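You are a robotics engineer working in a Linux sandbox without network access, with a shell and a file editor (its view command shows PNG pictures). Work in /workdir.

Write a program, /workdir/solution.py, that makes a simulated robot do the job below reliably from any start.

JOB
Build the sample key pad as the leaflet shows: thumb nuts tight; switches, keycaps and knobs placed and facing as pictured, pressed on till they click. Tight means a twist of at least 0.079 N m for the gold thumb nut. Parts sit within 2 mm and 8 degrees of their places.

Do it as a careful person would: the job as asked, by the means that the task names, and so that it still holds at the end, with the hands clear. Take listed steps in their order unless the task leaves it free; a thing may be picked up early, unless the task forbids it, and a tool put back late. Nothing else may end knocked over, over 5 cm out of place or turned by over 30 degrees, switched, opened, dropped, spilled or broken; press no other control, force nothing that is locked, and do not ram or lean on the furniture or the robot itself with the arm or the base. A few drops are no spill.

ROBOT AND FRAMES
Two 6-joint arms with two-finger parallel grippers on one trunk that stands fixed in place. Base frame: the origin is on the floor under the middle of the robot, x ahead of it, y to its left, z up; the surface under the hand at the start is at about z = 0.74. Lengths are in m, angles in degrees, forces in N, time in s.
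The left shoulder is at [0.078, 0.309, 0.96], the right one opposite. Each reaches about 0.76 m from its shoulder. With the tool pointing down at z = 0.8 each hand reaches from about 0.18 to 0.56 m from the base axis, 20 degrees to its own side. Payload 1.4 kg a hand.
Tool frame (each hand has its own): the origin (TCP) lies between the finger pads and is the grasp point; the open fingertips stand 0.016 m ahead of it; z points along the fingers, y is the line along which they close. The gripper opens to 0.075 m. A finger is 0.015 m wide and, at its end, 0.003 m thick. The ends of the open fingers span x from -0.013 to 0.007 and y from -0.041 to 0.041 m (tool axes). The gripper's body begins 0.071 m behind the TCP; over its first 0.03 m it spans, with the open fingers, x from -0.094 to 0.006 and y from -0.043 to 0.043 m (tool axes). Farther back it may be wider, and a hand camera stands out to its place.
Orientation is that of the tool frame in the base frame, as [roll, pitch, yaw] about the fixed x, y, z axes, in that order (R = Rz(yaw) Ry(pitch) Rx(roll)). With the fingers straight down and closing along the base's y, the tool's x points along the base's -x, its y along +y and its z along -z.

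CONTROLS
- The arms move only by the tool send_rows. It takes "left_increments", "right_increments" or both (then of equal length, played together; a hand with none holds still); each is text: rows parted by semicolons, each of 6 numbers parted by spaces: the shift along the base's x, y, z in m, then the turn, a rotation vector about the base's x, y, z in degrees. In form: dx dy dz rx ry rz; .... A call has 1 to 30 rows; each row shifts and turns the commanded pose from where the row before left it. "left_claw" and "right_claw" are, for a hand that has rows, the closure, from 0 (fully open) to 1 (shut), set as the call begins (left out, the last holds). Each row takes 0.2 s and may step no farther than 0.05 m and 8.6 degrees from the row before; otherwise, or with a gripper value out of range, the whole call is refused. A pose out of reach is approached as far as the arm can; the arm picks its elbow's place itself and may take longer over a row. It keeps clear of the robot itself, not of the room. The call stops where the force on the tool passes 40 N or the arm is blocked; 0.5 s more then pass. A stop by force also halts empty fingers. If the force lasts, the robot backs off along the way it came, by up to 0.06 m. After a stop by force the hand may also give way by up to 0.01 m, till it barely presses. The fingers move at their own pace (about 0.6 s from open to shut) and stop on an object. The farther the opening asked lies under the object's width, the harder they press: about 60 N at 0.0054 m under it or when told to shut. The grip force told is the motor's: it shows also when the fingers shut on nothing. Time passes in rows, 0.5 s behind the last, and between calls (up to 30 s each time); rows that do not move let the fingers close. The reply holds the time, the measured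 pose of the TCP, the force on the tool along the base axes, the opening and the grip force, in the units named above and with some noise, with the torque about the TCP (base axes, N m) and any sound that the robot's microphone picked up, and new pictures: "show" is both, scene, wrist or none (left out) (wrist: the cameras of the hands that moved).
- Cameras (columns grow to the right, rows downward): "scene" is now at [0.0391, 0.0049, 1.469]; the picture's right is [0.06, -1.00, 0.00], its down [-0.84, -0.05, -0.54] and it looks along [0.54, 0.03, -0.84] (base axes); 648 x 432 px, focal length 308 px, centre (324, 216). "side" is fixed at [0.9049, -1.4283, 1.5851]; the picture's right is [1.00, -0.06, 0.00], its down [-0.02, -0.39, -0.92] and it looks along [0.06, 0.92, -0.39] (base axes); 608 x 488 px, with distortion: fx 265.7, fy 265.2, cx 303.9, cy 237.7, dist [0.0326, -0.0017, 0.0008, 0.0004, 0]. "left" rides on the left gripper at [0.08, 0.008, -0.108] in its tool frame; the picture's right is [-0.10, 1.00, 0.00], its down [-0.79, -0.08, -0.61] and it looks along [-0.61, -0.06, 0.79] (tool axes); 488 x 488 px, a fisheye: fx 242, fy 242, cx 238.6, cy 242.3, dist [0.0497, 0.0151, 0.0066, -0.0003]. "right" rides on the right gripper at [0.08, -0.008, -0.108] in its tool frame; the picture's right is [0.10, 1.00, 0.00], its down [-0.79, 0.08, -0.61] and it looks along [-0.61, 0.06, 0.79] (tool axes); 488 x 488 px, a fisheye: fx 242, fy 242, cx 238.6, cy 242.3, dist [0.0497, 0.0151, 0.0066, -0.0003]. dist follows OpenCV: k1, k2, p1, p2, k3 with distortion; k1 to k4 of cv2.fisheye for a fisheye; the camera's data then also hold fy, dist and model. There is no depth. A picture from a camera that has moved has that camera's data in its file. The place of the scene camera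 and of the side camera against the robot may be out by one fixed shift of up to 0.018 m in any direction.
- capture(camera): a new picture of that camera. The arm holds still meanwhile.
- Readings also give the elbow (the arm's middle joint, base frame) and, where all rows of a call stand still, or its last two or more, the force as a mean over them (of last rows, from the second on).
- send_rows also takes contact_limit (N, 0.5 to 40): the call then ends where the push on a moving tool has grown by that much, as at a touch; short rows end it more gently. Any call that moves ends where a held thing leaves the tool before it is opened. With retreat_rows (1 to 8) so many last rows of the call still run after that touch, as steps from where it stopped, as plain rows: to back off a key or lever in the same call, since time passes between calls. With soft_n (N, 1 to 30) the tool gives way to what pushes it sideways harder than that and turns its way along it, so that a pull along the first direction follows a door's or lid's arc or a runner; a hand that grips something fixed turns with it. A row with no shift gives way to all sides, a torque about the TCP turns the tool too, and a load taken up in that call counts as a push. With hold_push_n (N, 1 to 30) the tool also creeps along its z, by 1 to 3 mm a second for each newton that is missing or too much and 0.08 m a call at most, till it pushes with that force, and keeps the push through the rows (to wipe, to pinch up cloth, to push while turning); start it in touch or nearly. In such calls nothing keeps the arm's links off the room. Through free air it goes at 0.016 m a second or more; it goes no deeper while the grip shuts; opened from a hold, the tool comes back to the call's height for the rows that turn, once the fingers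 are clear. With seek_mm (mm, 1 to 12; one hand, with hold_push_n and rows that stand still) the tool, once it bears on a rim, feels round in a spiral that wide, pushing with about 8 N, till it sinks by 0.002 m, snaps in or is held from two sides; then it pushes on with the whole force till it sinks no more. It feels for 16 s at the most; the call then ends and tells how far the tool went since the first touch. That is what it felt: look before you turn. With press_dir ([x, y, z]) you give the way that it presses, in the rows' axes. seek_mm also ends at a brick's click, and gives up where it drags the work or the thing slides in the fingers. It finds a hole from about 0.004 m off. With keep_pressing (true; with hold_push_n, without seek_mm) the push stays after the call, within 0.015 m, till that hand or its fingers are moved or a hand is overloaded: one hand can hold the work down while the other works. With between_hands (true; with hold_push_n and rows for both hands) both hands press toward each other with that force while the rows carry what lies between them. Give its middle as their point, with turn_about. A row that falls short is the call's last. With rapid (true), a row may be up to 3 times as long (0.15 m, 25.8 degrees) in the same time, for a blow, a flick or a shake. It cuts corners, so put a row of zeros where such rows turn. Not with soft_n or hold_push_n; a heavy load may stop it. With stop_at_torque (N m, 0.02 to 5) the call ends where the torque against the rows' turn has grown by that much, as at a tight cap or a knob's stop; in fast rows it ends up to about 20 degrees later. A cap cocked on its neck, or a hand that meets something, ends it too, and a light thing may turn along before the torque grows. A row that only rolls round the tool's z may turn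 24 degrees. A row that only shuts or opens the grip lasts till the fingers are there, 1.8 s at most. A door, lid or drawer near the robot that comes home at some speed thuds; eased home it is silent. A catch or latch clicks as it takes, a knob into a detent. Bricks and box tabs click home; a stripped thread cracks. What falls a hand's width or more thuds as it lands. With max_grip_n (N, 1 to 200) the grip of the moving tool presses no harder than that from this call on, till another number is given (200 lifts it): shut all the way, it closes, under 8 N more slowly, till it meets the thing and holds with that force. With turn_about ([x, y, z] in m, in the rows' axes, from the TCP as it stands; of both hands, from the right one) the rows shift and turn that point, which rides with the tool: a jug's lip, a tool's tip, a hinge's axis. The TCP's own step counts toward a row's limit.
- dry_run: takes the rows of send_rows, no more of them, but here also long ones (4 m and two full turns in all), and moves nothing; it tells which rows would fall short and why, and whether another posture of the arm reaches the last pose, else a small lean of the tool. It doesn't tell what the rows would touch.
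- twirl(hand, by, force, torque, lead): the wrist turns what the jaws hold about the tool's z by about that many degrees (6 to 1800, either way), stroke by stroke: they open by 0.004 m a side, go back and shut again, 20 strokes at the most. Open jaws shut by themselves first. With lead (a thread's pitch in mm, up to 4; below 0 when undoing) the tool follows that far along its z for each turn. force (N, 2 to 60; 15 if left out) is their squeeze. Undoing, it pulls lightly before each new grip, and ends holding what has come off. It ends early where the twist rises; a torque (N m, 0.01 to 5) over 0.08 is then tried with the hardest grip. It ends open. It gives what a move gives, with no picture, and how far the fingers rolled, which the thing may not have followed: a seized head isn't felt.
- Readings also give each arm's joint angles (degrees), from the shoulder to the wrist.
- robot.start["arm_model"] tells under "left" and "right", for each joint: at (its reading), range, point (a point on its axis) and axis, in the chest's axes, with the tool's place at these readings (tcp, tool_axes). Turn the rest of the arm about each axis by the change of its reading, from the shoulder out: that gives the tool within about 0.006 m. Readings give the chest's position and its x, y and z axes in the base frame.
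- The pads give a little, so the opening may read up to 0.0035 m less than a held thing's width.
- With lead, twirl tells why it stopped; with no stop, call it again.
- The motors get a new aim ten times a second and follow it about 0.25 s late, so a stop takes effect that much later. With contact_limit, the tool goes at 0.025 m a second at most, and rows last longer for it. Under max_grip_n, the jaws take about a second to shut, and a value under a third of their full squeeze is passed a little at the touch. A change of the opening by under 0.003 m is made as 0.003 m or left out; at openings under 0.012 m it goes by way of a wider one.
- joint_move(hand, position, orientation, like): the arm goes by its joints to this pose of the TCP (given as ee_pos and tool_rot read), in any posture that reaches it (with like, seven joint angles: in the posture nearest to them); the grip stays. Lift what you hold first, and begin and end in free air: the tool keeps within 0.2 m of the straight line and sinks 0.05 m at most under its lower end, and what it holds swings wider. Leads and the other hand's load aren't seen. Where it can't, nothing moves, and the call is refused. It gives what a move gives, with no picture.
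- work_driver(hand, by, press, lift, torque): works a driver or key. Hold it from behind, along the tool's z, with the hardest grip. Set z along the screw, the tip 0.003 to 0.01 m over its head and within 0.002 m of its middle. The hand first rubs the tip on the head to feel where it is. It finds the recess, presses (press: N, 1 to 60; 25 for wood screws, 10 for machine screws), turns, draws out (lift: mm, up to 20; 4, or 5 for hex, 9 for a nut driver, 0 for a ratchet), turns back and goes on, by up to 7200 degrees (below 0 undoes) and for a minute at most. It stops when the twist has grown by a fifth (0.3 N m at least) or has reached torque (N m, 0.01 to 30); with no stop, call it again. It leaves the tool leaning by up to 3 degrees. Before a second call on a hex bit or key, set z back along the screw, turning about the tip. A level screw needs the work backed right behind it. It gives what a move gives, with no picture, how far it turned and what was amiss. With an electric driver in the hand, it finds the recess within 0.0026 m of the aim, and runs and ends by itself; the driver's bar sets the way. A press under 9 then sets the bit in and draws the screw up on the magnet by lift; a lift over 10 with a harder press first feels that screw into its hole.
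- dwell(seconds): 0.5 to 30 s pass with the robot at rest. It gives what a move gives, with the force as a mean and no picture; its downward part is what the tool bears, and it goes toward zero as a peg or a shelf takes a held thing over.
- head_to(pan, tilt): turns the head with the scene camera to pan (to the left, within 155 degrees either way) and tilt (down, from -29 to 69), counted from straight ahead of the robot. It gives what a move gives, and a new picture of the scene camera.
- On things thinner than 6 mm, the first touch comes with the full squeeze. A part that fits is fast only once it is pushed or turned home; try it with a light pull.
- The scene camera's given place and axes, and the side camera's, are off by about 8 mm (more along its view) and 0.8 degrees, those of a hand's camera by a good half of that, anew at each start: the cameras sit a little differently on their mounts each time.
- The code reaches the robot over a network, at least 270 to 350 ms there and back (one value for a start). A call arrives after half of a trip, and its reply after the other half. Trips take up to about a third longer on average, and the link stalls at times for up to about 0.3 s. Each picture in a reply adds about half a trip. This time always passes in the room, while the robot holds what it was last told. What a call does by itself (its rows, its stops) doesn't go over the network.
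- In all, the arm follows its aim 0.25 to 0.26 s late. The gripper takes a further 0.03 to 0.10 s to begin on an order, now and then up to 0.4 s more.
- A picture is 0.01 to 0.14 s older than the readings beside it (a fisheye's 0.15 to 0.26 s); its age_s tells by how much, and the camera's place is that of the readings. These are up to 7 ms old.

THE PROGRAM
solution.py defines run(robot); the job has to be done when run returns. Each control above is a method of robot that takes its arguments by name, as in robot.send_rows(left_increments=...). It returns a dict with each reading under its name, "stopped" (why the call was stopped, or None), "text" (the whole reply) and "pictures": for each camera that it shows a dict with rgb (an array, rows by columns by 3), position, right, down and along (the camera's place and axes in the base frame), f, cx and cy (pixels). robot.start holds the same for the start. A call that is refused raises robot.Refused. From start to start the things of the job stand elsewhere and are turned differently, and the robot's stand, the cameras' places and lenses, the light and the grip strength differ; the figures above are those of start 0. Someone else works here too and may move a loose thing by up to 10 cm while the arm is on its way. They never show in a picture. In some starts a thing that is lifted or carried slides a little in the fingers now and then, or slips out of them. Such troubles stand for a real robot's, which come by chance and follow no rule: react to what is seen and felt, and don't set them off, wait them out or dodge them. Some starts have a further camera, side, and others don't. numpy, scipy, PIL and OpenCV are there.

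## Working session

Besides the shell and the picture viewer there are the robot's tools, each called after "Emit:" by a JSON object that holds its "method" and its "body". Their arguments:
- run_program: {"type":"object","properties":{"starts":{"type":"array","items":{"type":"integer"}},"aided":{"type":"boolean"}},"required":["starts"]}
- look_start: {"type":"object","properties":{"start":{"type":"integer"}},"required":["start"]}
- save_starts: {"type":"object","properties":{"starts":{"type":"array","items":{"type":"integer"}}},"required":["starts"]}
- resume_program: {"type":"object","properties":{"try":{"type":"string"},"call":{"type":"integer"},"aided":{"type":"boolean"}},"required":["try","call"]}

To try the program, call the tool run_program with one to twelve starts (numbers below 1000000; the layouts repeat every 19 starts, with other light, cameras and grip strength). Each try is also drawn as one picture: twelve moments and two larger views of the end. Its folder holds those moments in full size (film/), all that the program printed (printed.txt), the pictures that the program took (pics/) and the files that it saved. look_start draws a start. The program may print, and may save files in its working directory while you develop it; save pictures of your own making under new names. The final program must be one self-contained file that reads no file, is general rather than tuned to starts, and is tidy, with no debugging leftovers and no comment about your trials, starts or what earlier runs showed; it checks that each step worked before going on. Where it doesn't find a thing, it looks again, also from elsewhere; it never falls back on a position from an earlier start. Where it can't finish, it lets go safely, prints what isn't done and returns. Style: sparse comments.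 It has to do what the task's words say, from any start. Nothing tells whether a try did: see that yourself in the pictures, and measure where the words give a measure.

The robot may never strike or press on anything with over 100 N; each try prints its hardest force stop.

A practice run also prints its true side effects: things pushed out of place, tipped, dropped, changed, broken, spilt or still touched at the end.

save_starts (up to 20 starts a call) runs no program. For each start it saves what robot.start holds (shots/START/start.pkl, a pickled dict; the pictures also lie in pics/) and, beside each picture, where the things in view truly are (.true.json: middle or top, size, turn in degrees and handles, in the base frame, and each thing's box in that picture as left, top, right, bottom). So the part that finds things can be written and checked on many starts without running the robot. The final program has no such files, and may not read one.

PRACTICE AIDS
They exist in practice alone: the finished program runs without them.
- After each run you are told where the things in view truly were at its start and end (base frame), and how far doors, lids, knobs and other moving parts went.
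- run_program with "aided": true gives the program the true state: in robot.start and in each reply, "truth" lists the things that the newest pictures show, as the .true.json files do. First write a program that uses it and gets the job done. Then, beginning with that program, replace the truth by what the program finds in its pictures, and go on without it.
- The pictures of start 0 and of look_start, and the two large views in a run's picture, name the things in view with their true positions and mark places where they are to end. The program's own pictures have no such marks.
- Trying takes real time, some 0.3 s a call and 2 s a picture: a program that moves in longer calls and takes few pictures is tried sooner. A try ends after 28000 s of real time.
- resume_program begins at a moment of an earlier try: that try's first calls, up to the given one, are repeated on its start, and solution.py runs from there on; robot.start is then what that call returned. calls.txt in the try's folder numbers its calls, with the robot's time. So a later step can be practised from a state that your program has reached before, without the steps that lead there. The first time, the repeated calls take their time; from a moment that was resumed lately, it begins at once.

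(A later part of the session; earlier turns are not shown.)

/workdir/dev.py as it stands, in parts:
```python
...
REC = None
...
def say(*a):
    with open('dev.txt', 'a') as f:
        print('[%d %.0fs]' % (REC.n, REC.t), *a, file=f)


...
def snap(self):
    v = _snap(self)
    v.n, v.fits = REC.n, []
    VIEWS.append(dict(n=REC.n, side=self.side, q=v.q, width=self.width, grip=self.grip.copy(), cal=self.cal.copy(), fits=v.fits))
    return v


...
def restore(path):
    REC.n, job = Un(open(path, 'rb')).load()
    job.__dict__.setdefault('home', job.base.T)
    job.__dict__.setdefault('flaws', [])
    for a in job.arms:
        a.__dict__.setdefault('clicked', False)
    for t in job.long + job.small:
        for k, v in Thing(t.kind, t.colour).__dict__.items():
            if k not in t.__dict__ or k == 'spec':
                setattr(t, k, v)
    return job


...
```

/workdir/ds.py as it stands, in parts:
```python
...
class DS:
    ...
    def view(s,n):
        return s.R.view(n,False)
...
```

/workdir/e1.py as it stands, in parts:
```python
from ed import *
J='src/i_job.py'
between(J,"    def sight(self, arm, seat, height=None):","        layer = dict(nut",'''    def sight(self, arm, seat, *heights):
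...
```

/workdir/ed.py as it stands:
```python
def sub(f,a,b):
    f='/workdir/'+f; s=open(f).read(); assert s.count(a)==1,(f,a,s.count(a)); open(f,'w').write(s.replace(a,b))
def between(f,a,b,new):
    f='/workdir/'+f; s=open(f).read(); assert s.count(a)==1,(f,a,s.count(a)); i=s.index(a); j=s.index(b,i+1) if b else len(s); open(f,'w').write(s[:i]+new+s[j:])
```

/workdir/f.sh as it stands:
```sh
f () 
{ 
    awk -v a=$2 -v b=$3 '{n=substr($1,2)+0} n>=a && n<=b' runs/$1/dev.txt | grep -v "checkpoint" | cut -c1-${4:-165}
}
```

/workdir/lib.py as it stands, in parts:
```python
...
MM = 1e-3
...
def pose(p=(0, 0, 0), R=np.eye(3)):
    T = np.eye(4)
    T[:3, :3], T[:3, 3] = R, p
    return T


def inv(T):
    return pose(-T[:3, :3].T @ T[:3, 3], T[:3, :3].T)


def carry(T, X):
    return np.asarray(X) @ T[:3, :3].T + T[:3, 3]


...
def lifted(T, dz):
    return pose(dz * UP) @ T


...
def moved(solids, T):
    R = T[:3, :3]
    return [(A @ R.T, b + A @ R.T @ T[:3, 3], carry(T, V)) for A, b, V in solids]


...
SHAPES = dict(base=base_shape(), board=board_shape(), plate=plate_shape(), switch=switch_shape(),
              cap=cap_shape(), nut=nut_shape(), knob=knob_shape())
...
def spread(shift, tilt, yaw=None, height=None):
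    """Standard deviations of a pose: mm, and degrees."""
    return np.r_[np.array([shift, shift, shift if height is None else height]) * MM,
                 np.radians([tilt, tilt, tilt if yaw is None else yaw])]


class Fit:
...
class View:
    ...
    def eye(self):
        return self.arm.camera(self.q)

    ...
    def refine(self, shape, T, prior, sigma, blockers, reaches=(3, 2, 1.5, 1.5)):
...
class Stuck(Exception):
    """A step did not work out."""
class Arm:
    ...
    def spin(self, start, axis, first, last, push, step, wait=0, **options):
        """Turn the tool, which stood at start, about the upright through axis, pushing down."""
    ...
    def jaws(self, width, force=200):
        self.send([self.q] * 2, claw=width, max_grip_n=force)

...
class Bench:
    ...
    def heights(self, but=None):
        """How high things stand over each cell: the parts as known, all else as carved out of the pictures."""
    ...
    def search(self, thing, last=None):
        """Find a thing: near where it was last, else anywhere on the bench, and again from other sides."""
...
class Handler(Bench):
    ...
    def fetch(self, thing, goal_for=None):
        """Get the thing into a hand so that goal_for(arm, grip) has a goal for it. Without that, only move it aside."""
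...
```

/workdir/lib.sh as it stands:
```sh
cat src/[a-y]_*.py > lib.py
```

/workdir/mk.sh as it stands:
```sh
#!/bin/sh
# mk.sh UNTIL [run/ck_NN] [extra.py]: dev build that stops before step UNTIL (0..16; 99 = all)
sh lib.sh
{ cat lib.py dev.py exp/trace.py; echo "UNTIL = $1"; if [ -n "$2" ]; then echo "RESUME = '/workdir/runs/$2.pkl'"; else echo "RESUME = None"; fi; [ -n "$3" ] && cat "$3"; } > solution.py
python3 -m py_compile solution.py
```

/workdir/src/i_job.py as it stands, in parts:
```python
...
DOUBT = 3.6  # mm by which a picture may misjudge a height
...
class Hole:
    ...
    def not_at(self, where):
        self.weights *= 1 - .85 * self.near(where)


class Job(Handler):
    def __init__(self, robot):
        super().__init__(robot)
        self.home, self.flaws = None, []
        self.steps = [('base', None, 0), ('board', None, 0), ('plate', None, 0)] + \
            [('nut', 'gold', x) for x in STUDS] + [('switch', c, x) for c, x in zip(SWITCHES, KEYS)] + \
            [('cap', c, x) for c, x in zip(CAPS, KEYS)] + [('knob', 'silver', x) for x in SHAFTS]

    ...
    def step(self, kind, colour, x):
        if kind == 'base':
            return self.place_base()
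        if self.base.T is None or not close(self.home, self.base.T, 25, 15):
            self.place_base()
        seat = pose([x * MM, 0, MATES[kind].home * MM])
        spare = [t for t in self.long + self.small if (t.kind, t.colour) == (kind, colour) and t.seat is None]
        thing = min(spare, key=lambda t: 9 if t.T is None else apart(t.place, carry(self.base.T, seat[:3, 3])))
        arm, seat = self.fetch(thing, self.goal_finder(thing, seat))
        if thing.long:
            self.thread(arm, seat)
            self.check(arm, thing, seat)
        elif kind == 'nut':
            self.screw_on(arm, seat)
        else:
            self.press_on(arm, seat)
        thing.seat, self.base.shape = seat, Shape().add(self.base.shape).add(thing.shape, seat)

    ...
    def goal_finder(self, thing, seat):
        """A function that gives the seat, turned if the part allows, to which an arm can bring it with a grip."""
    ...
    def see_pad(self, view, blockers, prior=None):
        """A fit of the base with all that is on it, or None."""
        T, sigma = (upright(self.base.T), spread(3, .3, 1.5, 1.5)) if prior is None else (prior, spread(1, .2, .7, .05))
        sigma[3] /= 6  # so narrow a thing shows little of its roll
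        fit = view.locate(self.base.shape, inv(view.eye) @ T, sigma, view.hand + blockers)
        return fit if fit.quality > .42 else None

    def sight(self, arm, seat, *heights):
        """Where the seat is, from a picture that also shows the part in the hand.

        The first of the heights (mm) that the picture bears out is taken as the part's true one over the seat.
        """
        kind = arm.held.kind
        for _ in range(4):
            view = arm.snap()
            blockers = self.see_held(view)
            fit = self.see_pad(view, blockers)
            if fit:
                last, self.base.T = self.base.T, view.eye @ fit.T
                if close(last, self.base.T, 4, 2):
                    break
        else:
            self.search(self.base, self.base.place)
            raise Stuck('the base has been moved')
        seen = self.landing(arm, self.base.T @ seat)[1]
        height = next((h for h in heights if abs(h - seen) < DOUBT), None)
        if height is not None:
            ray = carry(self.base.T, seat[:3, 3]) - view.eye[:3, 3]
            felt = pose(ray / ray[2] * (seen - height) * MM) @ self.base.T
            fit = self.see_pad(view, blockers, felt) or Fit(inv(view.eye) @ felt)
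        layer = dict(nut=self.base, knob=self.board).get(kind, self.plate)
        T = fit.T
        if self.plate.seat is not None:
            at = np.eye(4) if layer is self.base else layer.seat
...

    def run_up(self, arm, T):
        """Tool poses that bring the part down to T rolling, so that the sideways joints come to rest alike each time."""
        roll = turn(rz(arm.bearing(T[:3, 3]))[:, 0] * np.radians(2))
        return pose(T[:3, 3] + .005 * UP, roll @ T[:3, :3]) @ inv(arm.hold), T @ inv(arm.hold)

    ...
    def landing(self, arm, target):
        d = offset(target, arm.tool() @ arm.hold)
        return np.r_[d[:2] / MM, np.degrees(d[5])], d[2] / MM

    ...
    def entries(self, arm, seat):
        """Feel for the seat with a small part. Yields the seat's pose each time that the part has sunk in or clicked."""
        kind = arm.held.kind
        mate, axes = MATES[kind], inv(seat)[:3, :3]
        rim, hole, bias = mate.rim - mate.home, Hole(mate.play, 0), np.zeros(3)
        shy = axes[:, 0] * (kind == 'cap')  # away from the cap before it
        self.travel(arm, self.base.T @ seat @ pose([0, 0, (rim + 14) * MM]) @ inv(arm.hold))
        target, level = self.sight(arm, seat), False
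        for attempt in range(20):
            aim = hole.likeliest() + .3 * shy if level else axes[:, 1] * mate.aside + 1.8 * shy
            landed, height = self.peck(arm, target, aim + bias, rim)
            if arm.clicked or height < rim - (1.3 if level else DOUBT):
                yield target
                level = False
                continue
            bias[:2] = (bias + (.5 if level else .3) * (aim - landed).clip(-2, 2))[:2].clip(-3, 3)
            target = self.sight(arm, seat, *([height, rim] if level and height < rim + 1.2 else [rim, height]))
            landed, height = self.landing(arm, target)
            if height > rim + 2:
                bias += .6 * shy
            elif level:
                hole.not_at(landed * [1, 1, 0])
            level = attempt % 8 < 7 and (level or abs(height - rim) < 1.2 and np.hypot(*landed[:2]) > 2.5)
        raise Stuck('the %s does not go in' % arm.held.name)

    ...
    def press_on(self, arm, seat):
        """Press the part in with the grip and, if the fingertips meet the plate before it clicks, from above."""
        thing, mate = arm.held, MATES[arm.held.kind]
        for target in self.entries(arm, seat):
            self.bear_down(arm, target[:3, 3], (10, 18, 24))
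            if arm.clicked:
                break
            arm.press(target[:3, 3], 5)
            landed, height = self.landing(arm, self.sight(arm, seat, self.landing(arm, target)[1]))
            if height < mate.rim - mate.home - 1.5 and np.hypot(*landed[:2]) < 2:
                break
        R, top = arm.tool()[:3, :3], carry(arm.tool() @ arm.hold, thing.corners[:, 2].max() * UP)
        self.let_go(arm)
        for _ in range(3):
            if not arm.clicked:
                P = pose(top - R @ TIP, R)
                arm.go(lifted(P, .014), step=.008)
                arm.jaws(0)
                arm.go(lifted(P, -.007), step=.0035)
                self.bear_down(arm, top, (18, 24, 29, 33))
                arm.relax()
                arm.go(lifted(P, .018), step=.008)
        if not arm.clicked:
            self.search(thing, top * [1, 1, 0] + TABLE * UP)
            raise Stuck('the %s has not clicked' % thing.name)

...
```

```bash
cd /workdir; . ./f.sh; f 047_start79 198 400 130 | grep -v "held q\|  pad\|try q" | head -70
```

```text
[198 0s] === STEP nut gold 85
[198 0s] plan gold nut tilt 0 right at [554. -42. 758.] swing -22 tilt 29 clash 0 via right at [ 476. -152.  758.] swing -19 tilt 
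[202 426s]   confirm gold nut True pics 2 q 0.84 moved [-4.1 -0.3  0.  -0.1  0.2  0.7]
[208 436s]   grip miss [ 1.2 -0.2 -0.2] q 0.79 floor -2.7 tip -1.7
[211 440s]   grip True w 13.0 off [-0.6 -0.2  0.5 -0.  -0.4  0. ]
[218 451s]   confirm gold nut True pics 1 q 0.89 moved [-0.1 -0.2 -0.1  0.1  0.3  1.4]
[218 451s]   put gold nut [ 1.   0.5 -0.1  0.1  0.3  1.4]
[218 451s] plan gold nut tilt 0 right at [ 483. -151.  757.] swing -17 tilt 0 clash 0 direct
[220 457s]   confirm gold nut True pics 1 q 0.85 moved [ 3.   0.7  0.1  0.3 -0.1 -2.8]
[224 464s]   grip miss [1.1 0.6 0.2] q 0.73 floor -2.0 tip -1.5
[227 467s]   grip True w 12.7 off [-0.9 -0.  -0.5  0.  -0.1 -0. ]
[230 476s]   sight  vis 21.3 layer [-0.1 -0.   0.1] part [-1.9  1.5 21.3  0.3  0.4 -0. ]
[231 480s]   peck aim [-3.2 -3.2  0. ] landed [-4.8 -2.6 -0.3] over rim -0.8 Fz 7.4
[232 480s]   sight T vis 6.4 layer [0.2 0.1 0.1] part [-3.7 -3.2  7.7 -0.2  0.2 -0.2]
[233 484s]   peck aim [ 0.5 -0.2  0. ] landed [ 0.5  2.1 -0. ] over rim 0.3 Fz 8.8
[234 484s]   sight T vis 6.5 layer [0.2 0.2 0. ] part [-1.2  2.3  8.5  0.7  1.  -0.1]
[235 488s]   peck aim [ 0.2 -1.2  0. ] landed [-0.6 -1.6 -0.1] over rim 0.7 Fz 9.5
[236 488s]   sight T vis 6.8 layer [ 0.5 -0.   0.1] part [-0.2 -2.   8.9 -0.1  1.2  0. ]
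[237 492s]   peck aim [ 0.6 -0.3  0. ] landed [-0.7 -0.8 -0.1] over rim -1.2 Fz 6.4
[238 492s]   sight T vis 3.4 layer [ 3.2 -2.2  0.1] part [-3.4  2.   6.6 -0.4  0.2 -0.4]
[239 496s]   peck aim [0.9 0.1 0. ] landed [ 0.8  4.6 -0.4] over rim -0.6 Fz 7.6
[240 496s]   sight T vis 3.7 layer [ 0.6 -0.1  0.4] part [-1.1 -0.5  5.9  0.   0.1  1. ]
[241 500s]   peck aim [ 0.9 -0.7  0. ] landed [-0.4  0.4 -0.2] over rim 1.0 Fz 9.1
[242 500s]   sight T vis 6.8 layer [0.4 0.1 0.1] part [ 1.1 -0.5  9.   0.9  1.6  0.4]
[243 504s]   peck aim [ 1.  -0.6  0. ] landed [ 0.3  3.4 -0.3] over rim 1.6 Fz 9.1
[244 504s]   sight T vis 8.3 layer [-0.6 -0.1  0.2] part [ 0.3  3.9  7.   0.8  0.8 -0.4]
[245 508s]   peck aim [ 0.9 -1.6  0. ] landed [ 0.6 -0.4 -0.2] over rim -3.1 Fz 7.6
[246 514s]   spin 0 -212 lag 0.4 Tz 0.02 w 12.7 at [ 1.3 -2.   0.3]
[250 525s]   spin -4 -212 lag 0.6 Tz 0.03 w 13.4 at [-2.2  0.8 -1.3]
[252 533s]   spin -4 -212 lag 0.6 Tz -0.01 w 13.4 at [-2.8  1.  -1.5]
[254 541s]   spin -4 -212 lag 0.2 Tz 0.02 w 13.2 at [-3.   1.6 -0.2]
[256 550s]   spin -4 -212 lag 0.4 Tz 0.03 w 13.4 at [-3.2  1.5 -1.6]
[258 558s]   spin -4 -212 lag 0.5 Tz 0.06 w 13.2 at [-2.8  0.4 -0.1]
[260 566s]   spin -4 -212 lag 0.5 Tz -0.01 w 13.2 at [-3.7  1.8 -1.7]
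[262 574s]   spin -4 -212 lag 0.7 Tz 0.04 w 13.4 at [-3.2  1.  -0.6]
[264 582s]   spin -4 -212 lag 0.6 Tz 0.05 w 13.2 at [-3.   1.  -1.8]
[266 591s]   spin -4 -212 lag 0.5 Tz 0.06 w 13.2 at [-2.8  0.4 -0.8]
[268 599s]   spin -4 -212 lag 0.3 Tz 0.07 w 13.9 at [-3.4  1.2 -1. ]
[271 605s]   spin -4 -8 lag 0.8 Tz 0.03 w 13.0 at [-1.3 -1.8 -1.1]
[272 606s]   spin -8 -12 lag 0.7 Tz 0.08 w 13.0 at [-1.5 -1.9 -1.2]
[273 608s]   spin -12 -16 lag 1.1 Tz 0.12 w 13.0 at [-1.9 -1.6 -1.1]
[274 609s]   spin -16 -20 lag 0.8 Tz 0.11 w 13.0 at [-1.8 -1.9 -1.1]
[275 611s]   spin -20 -24 lag 1.3 Tz 0.16 w 13.0 at [-1.5 -2.3 -1. ]
[276 612s]   spin -24 -28 lag 1.4 Tz 0.1 w 13.0 at [-1.3 -2.4 -1.1]
[277 614s]   spin -28 -32 lag 1.1 Tz 0.18 w 12.7 at [-2.4 -2.4 -1. ]
[278 616s]   spin -32 -36 lag 1.1 Tz 0.11 w 12.7 at [-2.4 -2.3 -1. ]
[279 617s]   spin -36 -40 lag 1.2 Tz 0.18 w 12.7 at [-2.6 -2.2 -1. ]
[280 619s]   spin -40 -44 lag 1.6 Tz 0.17 w 12.5 at [-2.5 -2.1 -1. ]
[283 623s] === STEP switch red -58.0
[283 623s] plan red switch tilt 0 right at [ 256. -141.  758.] swing -15 tilt 30 clash 0 via right at [ 360. -256.  757.] swing -8
[285 629s]   confirm red switch True pics 1 q 0.50 moved [-0.5 -0.3 -0.8  0.1 -0.   0.4]
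[299 651s] plan red switch tilt 0 right at [ 253. -152.  757.] swing -103 tilt 30 clash 0 via right at [ 352. -264.  757.] swing -
[301 657s]   confirm red switch True pics 1 q 0.58 moved [-1.7  0.6 -0.   0.1 -0.1 -0.1]
[305 664s]   grip miss [ 2.2 -0.1  0. ] q 0.51 floor 2.1 tip 2.8
[308 668s]   grip True w 14.6 off [-0.7 -0.1 -0.5  0.2 -0.2  0.1]
[315 678s]   confirm red switch True pics 1 q 0.60 moved [-0.3 -0.3  0.1  0.1 -0.1 -0.4]
[315 678s]   put red switch [-0.9  1.4  0.1  0.1 -0.1 -0.6]
[315 678s] plan red switch tilt 0 right at [ 353. -255.  762.] swing -9 tilt 0 clash 0 direct
[317 684s]   confirm red switch True pics 1 q 0.71 moved [ 0.7 -0.3 -0.1 -0.1  0.1  0.1]
[321 692s]   grip miss [ 0.8 -0.   0.8] q 0.62 floor -0.4 tip 4.3
[324 696s]   grip True w 14.6 off [-1.7  0.1 -0.7  0.1 -0.3 -0.4]
[327 702s]   sight  vis 17.0 layer [ 0.1 -0.2 -0.2] part [-3.6  0.3 17.   0.3  0.7  2.7]
[328 706s]   peck aim [ 0. -4.  0.] landed [ 0.6 -4.7  0.2] over rim -0.7 Fz 6.5
[329 706s]   sight T vis 4.4 layer [-0.  -0.2 -0.1] part [ 0.1 -4.9  4.2 -0.5  0.1  0.3]
[330 710s]   peck aim [-0.2  0.2  0. ] landed [-0.  -0.  -0.1] over rim -2.9 Fz 5.3
[331 712s]   press 10 Fz 11.6 moved [-1.1  0.3 -1.4]
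[332 714s]   press 18 Fz 18.5 moved [-0.1 -0.2 -1.6]
[333 716s]   press 24 Fz 24.3 moved [-1.2 -0.3 -1.5]
[334 719s]   press 5 Fz 8.1 moved [2.  0.2 3.5]
[335 719s]   sight T vis 1.0 layer [-0.1 -0.1  0.1] part [ 0.3  0.1  0.6 -0.4 -0.2 -0.1]
```

```bash
cd /workdir; cat > tw.py <<'E'
import sys,glob,re
for d in sorted(sum([glob.glob('/workdir/runs/%s_*'%r) for r in sys.argv[1:]],[])):
    seq=[];n=0
    for l in open(d+'/dev.txt'):
        m=re.search(r'spin (\S+) (\S+) lag (\S+) Tz (\S+) w (\S+)',l)
        if m:
            if int(m.group(1))-int(m.group(2))<6: seq.append('%.1f/%02d'%(abs(float(m.group(3))),round(100*abs(float(m.group(4))))))
            else: n+=1; seq.append('|') if seq else None
        elif 'STEP' in l and seq: print(d[-3:],n,' '.join(seq)); seq=[];n=0
E
python3 tw.py 046 047
```

```text
t79 11 0.5/09 1.0/07 1.1/10 1.4/13 1.3/11 1.9/19
t80 11 1.1/09 1.2/09 1.3/11 1.7/14
t80 11 0.9/01 0.7/09 0.8/06 1.3/10 1.4/06 1.1/10 1.4/15 1.2/16 1.6/19 1.5/20
t82 11 0.7/07 1.0/12 1.4/11 1.4/16 1.7/14
t82 11 1.2/07 1.3/05 1.1/05 1.0/11 1.6/10 1.3/14 1.5/20 1.7/14
t84 11 1.0/05 0.8/06 1.4/05 1.3/01 1.5/10 1.8/17
t84 11 1.0/03 0.9/01 1.3/13 1.3/05 1.4/12 1.5/16 1.7/17
t85 11 1.0/07 1.0/07 1.2/09 1.4/12 1.7/13
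t85 11 0.7/11 1.3/04 0.9/08 1.1/08 1.1/15 1.6/15 1.8/17
t86 11 1.0/04 1.2/15 1.4/09 1.4/21 1.7/18
t86 11 1.0/12 1.3/12 1.5/20 2.0/13
t87 11 0.7/01 1.0/08 0.9/04 1.1/07 1.5/11 1.2/14 1.7/15 1.3/20 1.8/23
t87 11 0.9/04 1.0/13 1.2/10 1.3/16 1.1/18 1.6/19 1.6/25
t89 11 0.7/07 0.8/05 0.7/13 1.3/13 1.4/09 1.0/13 1.4/12 1.1/06 0.9/12 1.4/15
t89 11 1.0/05 1.3/12 1.5/08 1.3/12 1.5/10 1.7/23
t90 11 1.5/14 1.8/11
t90 11 0.9/12 0.9/08 1.3/06 1.4/11 1.5/16 1.6/16
t91 11 1.2/11 1.4/08 1.6/16 1.7/18
t91 11 0.6/00 0.7/07 0.9/11 0.7/07 1.3/14 1.1/10 1.3/16 1.4/21 1.8/27
t92 11 0.7/03 1.3/09 1.6/14 1.6/06
t92 11 0.8/08 1.1/13 1.0/09 1.5/16 1.7/15
t94 11 1.1/07 0.9/09 1.4/10 1.6/16
t79 11 0.8/03 0.7/08 1.1/12 0.8/11 1.3/16 1.4/10 1.1/18 1.1/11 1.2/18 1.6/17
```

```bash
cd /workdir; cat > e2.py <<'E'
from ed import *
J='src/i_job.py'
between(J,"    def sight(self, arm, seat, *heights):","        kind = arm.held.kind",'''    def sight(self, arm, seat, rim=None):
        """Where the seat is, from a picture that also shows the part in the hand.

        A part that rests on a rim of known height (mm) tells by how much the pictures misjudge heights.
        """
''')
between(J,"        height = next((h for h in heights","    def run_up",'''        if rim is not None and abs(rim - seen) < DOUBT and (self.misjudged is None or seen - self.misjudged > rim + 1.2):
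            self.misjudged = seen - rim
        error = self.misjudged or 0
        if error:
            ray = carry(self.base.T, seat[:3, 3]) - view.eye[:3, 3]
            felt = pose(ray / ray[2] * error * MM) @ self.base.T
            fit = self.see_pad(view, blockers, felt) or Fit(inv(view.eye) @ felt)
        layer = dict(nut=self.base, knob=self.board).get(kind, self.plate)
        T = fit.T
        if self.plate.seat is not None:
            at = np.eye(4) if layer is self.base else layer.seat
            others = [s for t in self.long + self.small if t is not layer and t.seat is not None
                      for s in moved(t.shape.solids, T @ t.seat)]
            fit = view.refine(SHAPES[layer.kind], T @ at, T @ at, spread(.5, .02, .3, .02), view.hand + blockers + others)
            T = fit.T @ inv(at) if fit.quality > .4 else T
        target = view.eye @ T @ seat
        return lifted(target, (self.landing(arm, target)[1] - seen + error) * MM)

''')
sub(J,"        self.home, self.flaws = None, []\n","        self.home = self.misjudged = None\n        self.flaws = []\n")
sub(J,"        arm, seat = self.fetch(thing, self.goal_finder(thing, seat))\n","        arm, seat = self.fetch(thing, self.goal_finder(thing, seat))\n        self.misjudged = None\n")
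between(J,"            if arm.clicked or height < rim - (1.3 if level","        raise Stuck('the %s does not go in'",'''            if not arm.clicked and height > rim - (2 if level else DOUBT):
                bias[:2] = (bias + (.5 if level else .3) * (aim - landed).clip(-2, 2))[:2].clip(-3, 3)
                target = self.sight(arm, seat, rim)
                landed, height = self.landing(arm, target)
            if arm.clicked or height < rim - 1.5:
                yield target
            elif height > rim + 2:
                bias += .6 * shy
            if level:
                hole.not_at(landed * [1, 1, 0])
            level = attempt % 8 < 7 and (level or abs(height - rim) < 1.2 and np.hypot(*landed[:2]) > 2.5)
''')
sub(J,"self.landing(arm, self.sight(arm, seat, self.landing(arm, target)[1]))","self.landing(arm, self.sight(arm, seat))")
sub('dev.py',"    job.__dict__.setdefault('flaws', [])\n","    job.__dict__.setdefault('flaws', [])\n    job.misjudged = None\n")
E
python3 e2.py; cat > exp/tw.py <<'E'
def tighten(self, arm, start, axis, angle):
    arm.jaws(0)
    for _ in range(26):
        arm.spin(start, axis, angle, angle - 4, 0, 2)
        angle -= 4
        arm.snap()
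        say('    TRUE', [(t['yaw'], t['centre']) for t in REC.truth if 'gold' in t['name'] and t['centre'][1] < 0 or 'pad base' in t['name']])
    return None
Job.tighten = tighten
E
sh mk.sh 5 046_start79/ck_04 exp/tw.py
```

```text
(no output)
```

Emit:
{"method": "resume_program", "body": {"try": "046_start79", "call": 198, "aided": true}}

```text
start 79: the program ran to its end; ended at 706 s after 160 calls; force stops 0; side effects: none; picture: runs/048_start79/film.png
truly, at the start (base frame, m): key pad base middle [0.475, 0.132, 0.755], turned -82.0 degrees; key pad board middle [0.347, 0.288, 0.75], turned -68.0 degrees; switch plate middle [0.515, 0.35, 0.758], turned -92.0 degrees; gold thumb nut middle [0.397, 0.109, 0.747], turned -91.0 degrees; plain silver knob middle [0.571, -0.11, 0.748], turned 73.0 degrees; gold thumb nut middle [0.572, -0.048, 0.747], turned 154.0 degrees; plain silver knob middle [0.618, 0.091, 0.748], turned -164.0 degrees; red key switch middle [0.26, -0.146, 0.748], turned -67.0 degrees; brown key switch middle [0.301, -0.062, 0.748], turned -121.0 degrees; blue key switch middle [0.603, 0.044, 0.748], turned -10.0 degrees; yellow key switch middle [0.395, -0.219, 0.748], turned -109.0 degrees; white back keycap middle [0.331, 0.152, 0.745], turned 46.0 degrees; green play keycap middle [0.285, 0.0, 0.745], turned -143.0 degrees; orange pause keycap middle [0.543, 0.004, 0.745], turned 100.0 degrees; grey skip keycap middle [0.305, 0.097, 0.745], turned -178.0 degrees; leaflet middle [0.784, 0.234, 0.873], turned -78.0 degrees
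truly, at the end (base frame, m): key pad base middle [0.341, -0.02, 0.755], turned -83.0 degrees; key pad board middle [0.34, -0.02, 0.766], turned -83.0 degrees; switch plate middle [0.34, -0.019, 0.76], turned -83.0 degrees; gold thumb nut middle [0.329, 0.065, 0.77], turned -73.0 degrees; plain silver knob middle [0.571, -0.11, 0.748], turned 73.0 degrees; gold thumb nut middle [0.352, -0.104, 0.77], turned -109.0 degrees; plain silver knob middle [0.618, 0.091, 0.748], turned -164.0 degrees; red key switch middle [0.26, -0.146, 0.748], turned -67.0 degrees; brown key switch middle [0.301, -0.062, 0.748], turned -121.0 degrees; blue key switch middle [0.603, 0.044, 0.748], turned -10.0 degrees; yellow key switch middle [0.395, -0.219, 0.748], turned -109.0 degrees; white back keycap middle [0.331, 0.152, 0.745], turned 46.0 degrees; green play keycap middle [0.285, 0.0, 0.745], turned -143.0 degrees; orange pause keycap middle [0.543, 0.004, 0.745], turned 100.0 degrees; grey skip keycap middle [0.305, 0.097, 0.745], turned -178.0 degrees; corroded grey battery middle [0.56, -0.41, 0.766], turned -90.0 degrees
calls 358 pictures 69 sim 706.1 MB 157 cpu 15 real 387
```

```bash
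cd /workdir; . ./f.sh; f 048_start79 198 400 130 | grep  "peck\|sight\|>>"; f 048_start79 198 400 230 | grep -A1 "spin" | grep -v "^--" | sed 's/.*spin/spin/; s/ at .*//; s/.*TRUE//' | tr -d '\n' | sed 's/spin/\n/g' | tail -28 | cut -c1-120
```

```text
[273 541s]   sight  vis 20.8 layer [-0.1 -0.   0.1] part [-0.9  1.  20.8  0.4  0.5  0.2]
[274 545s]   peck aim [-3.2 -3.2  0. ] landed [-3.1 -2.6 -0.3] over rim -0.9 Fz 8.2
[275 545s]   sight T vis 6.4 layer [0.2 0.2 0.1] part [-3.1 -3.2  7.4 -0.   0.4 -0.3]
[276 549s]   peck aim [-0.1 -0.2  0. ] landed [ 0.5  2.7 -0.4] over rim 0.3 Fz 8.7
[277 549s]   sight T vis 7.9 layer [-0.4 -0.1  0.2] part [ 0.4  2.5  7.4  0.5  0.7 -0.3]
[278 553s]   peck aim [-0.3 -1.2  0. ] landed [-0.4 -1.1 -0.1] over rim -2.8 Fz 6.0
 -7 -215 lag 0.4 Tz -0.02 w 13.7
 -7 -215 lag 0.9 Tz 0.07 w 13.7
 -7 -11 lag 1.0 Tz 0.07 w 13.0 [(-81.0, [0.343, -0.019, 0.755]), (-77.0, [0.357, -0.103, 0.77])]
 -11 -15 lag 1.1 Tz 0.15 w 13.0 [(-81.0, [0.343, -0.019, 0.755]), (-81.0, [0.357, -0.103, 0.77])]
 -15 -19 lag 1.2 Tz 0.1 w 13.0 [(-81.0, [0.343, -0.02, 0.755]), (-84.0, [0.357, -0.103, 0.77])]
 -19 -23 lag 1.1 Tz 0.12 w 13.0 [(-81.0, [0.343, -0.02, 0.755]), (-88.0, [0.356, -0.103, 0.77])]
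 -23 -27 lag 1.7 Tz 0.16 w 13.0 [(-81.0, [0.343, -0.02, 0.755]), (-90.0, [0.356, -0.103, 0.77])]
 -27 -31 lag 1.6 Tz 0.13 w 12.7 [(-81.0, [0.343, -0.02, 0.755]), (-91.0, [0.356, -0.103, 0.77])]
 -31 -35 lag 1.1 Tz 0.13 w 12.7 [(-81.0, [0.343, -0.02, 0.755]), (-91.0, [0.356, -0.103, 0.77])]
 -35 -39 lag 1.4 Tz 0.13 w 12.7 [(-81.0, [0.343, -0.02, 0.755]), (-91.0, [0.356, -0.103, 0.77])]
 -39 -43 lag 1.6 Tz 0.14 w 12.5 [(-81.0, [0.343, -0.02, 0.755]), (-92.0, [0.356, -0.103, 0.77])]
 -43 -47 lag 1.6 Tz 0.2 w 12.5 [(-81.0, [0.343, -0.02, 0.755]), (-94.0, [0.356, -0.103, 0.77])]
 -47 -51 lag 1.8 Tz 0.19 w 12.5 [(-81.0, [0.343, -0.02, 0.755]), (-97.0, [0.356, -0.103, 0.77])]
 -51 -55 lag 1.9 Tz 0.29 w 12.7 [(-81.0, [0.342, -0.02, 0.755]), (-100.0, [0.355, -0.104, 0.77])]
 -55 -59 lag 2.2 Tz 0.25 w 12.7 [(-81.0, [0.342, -0.02, 0.755]), (-103.0, [0.355, -0.104, 0.77])]
 -59 -63 lag 2.5 Tz 0.27 w 12.7 [(-81.0, [0.342, -0.02, 0.755]), (-105.0, [0.355, -0.104, 0.77])]
 -63 -67 lag 1.9 Tz 0.38 w 12.7 [(-82.0, [0.342, -0.02, 0.755]), (-107.0, [0.354, -0.104, 0.77])]
 -67 -71 lag 1.8 Tz 0.26 w 13.0 [(-82.0, [0.342, -0.02, 0.755]), (-107.0, [0.354, -0.104, 0.77])]
 -71 -75 lag 1.5 Tz 0.18 w 13.0 [(-82.0, [0.341, -0.02, 0.755]), (-107.0, [0.354, -0.104, 0.77])]
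 -75 -79 lag 1.2 Tz 0.16 w 12.7 [(-82.0, [0.341, -0.02, 0.755]), (-107.0, [0.354, -0.104, 0.77])]
 -79 -83 lag 1.0 Tz 0.11 w 12.7 [(-82.0, [0.341, -0.02, 0.755]), (-107.0, [0.354, -0.104, 0.77])]
 -83 -87 lag 1.5 Tz 0.1 w 12.5 [(-82.0, [0.341, -0.02, 0.755]), (-107.0, [0.354, -0.104, 0.77])]
 -87 -91 lag 1.7 Tz 0.26 w 12.5 [(-82.0, [0.341, -0.02, 0.755]), (-107.0, [0.354, -0.104, 0.77])]
 -91 -95 lag 2.1 Tz 0.27 w 12.7 [(-82.0, [0.341, -0.02, 0.755]), (-108.0, [0.352, -0.104, 0.77])]
 -95 -99 lag 2.2 Tz 0.27 w 12.7 [(-82.0, [0.341, -0.02, 0.755]), (-109.0, [0.352, -0.104, 0.77])]
 -99 -103 lag 2.1 Tz 0.25 w 12.7 [(-83.0, [0.341, -0.02, 0.755]), (-109.0, [0.352, -0.104, 0.77])]
 -103 -107 lag 1.6 Tz 0.2 w 13.0 [(-83.0, [0.341, -0.02, 0.755]), (-109.0, [0.352, -0.104, 0.77])]
 -107 -111 lag 1.4 Tz 0.11 w 12.7 [(-83.0, [0.341, -0.02, 0.755]), (-109.0, [0.352, -0.104, 0.77])]
```

```bash
cd /workdir; sh mk.sh 99; rm -rf runs/03[0-9]*/pics runs/04[0-5]*/film; df -h . | tail -1
```

```text
/dev/vda        252G  5.6G   76G   7% /
```

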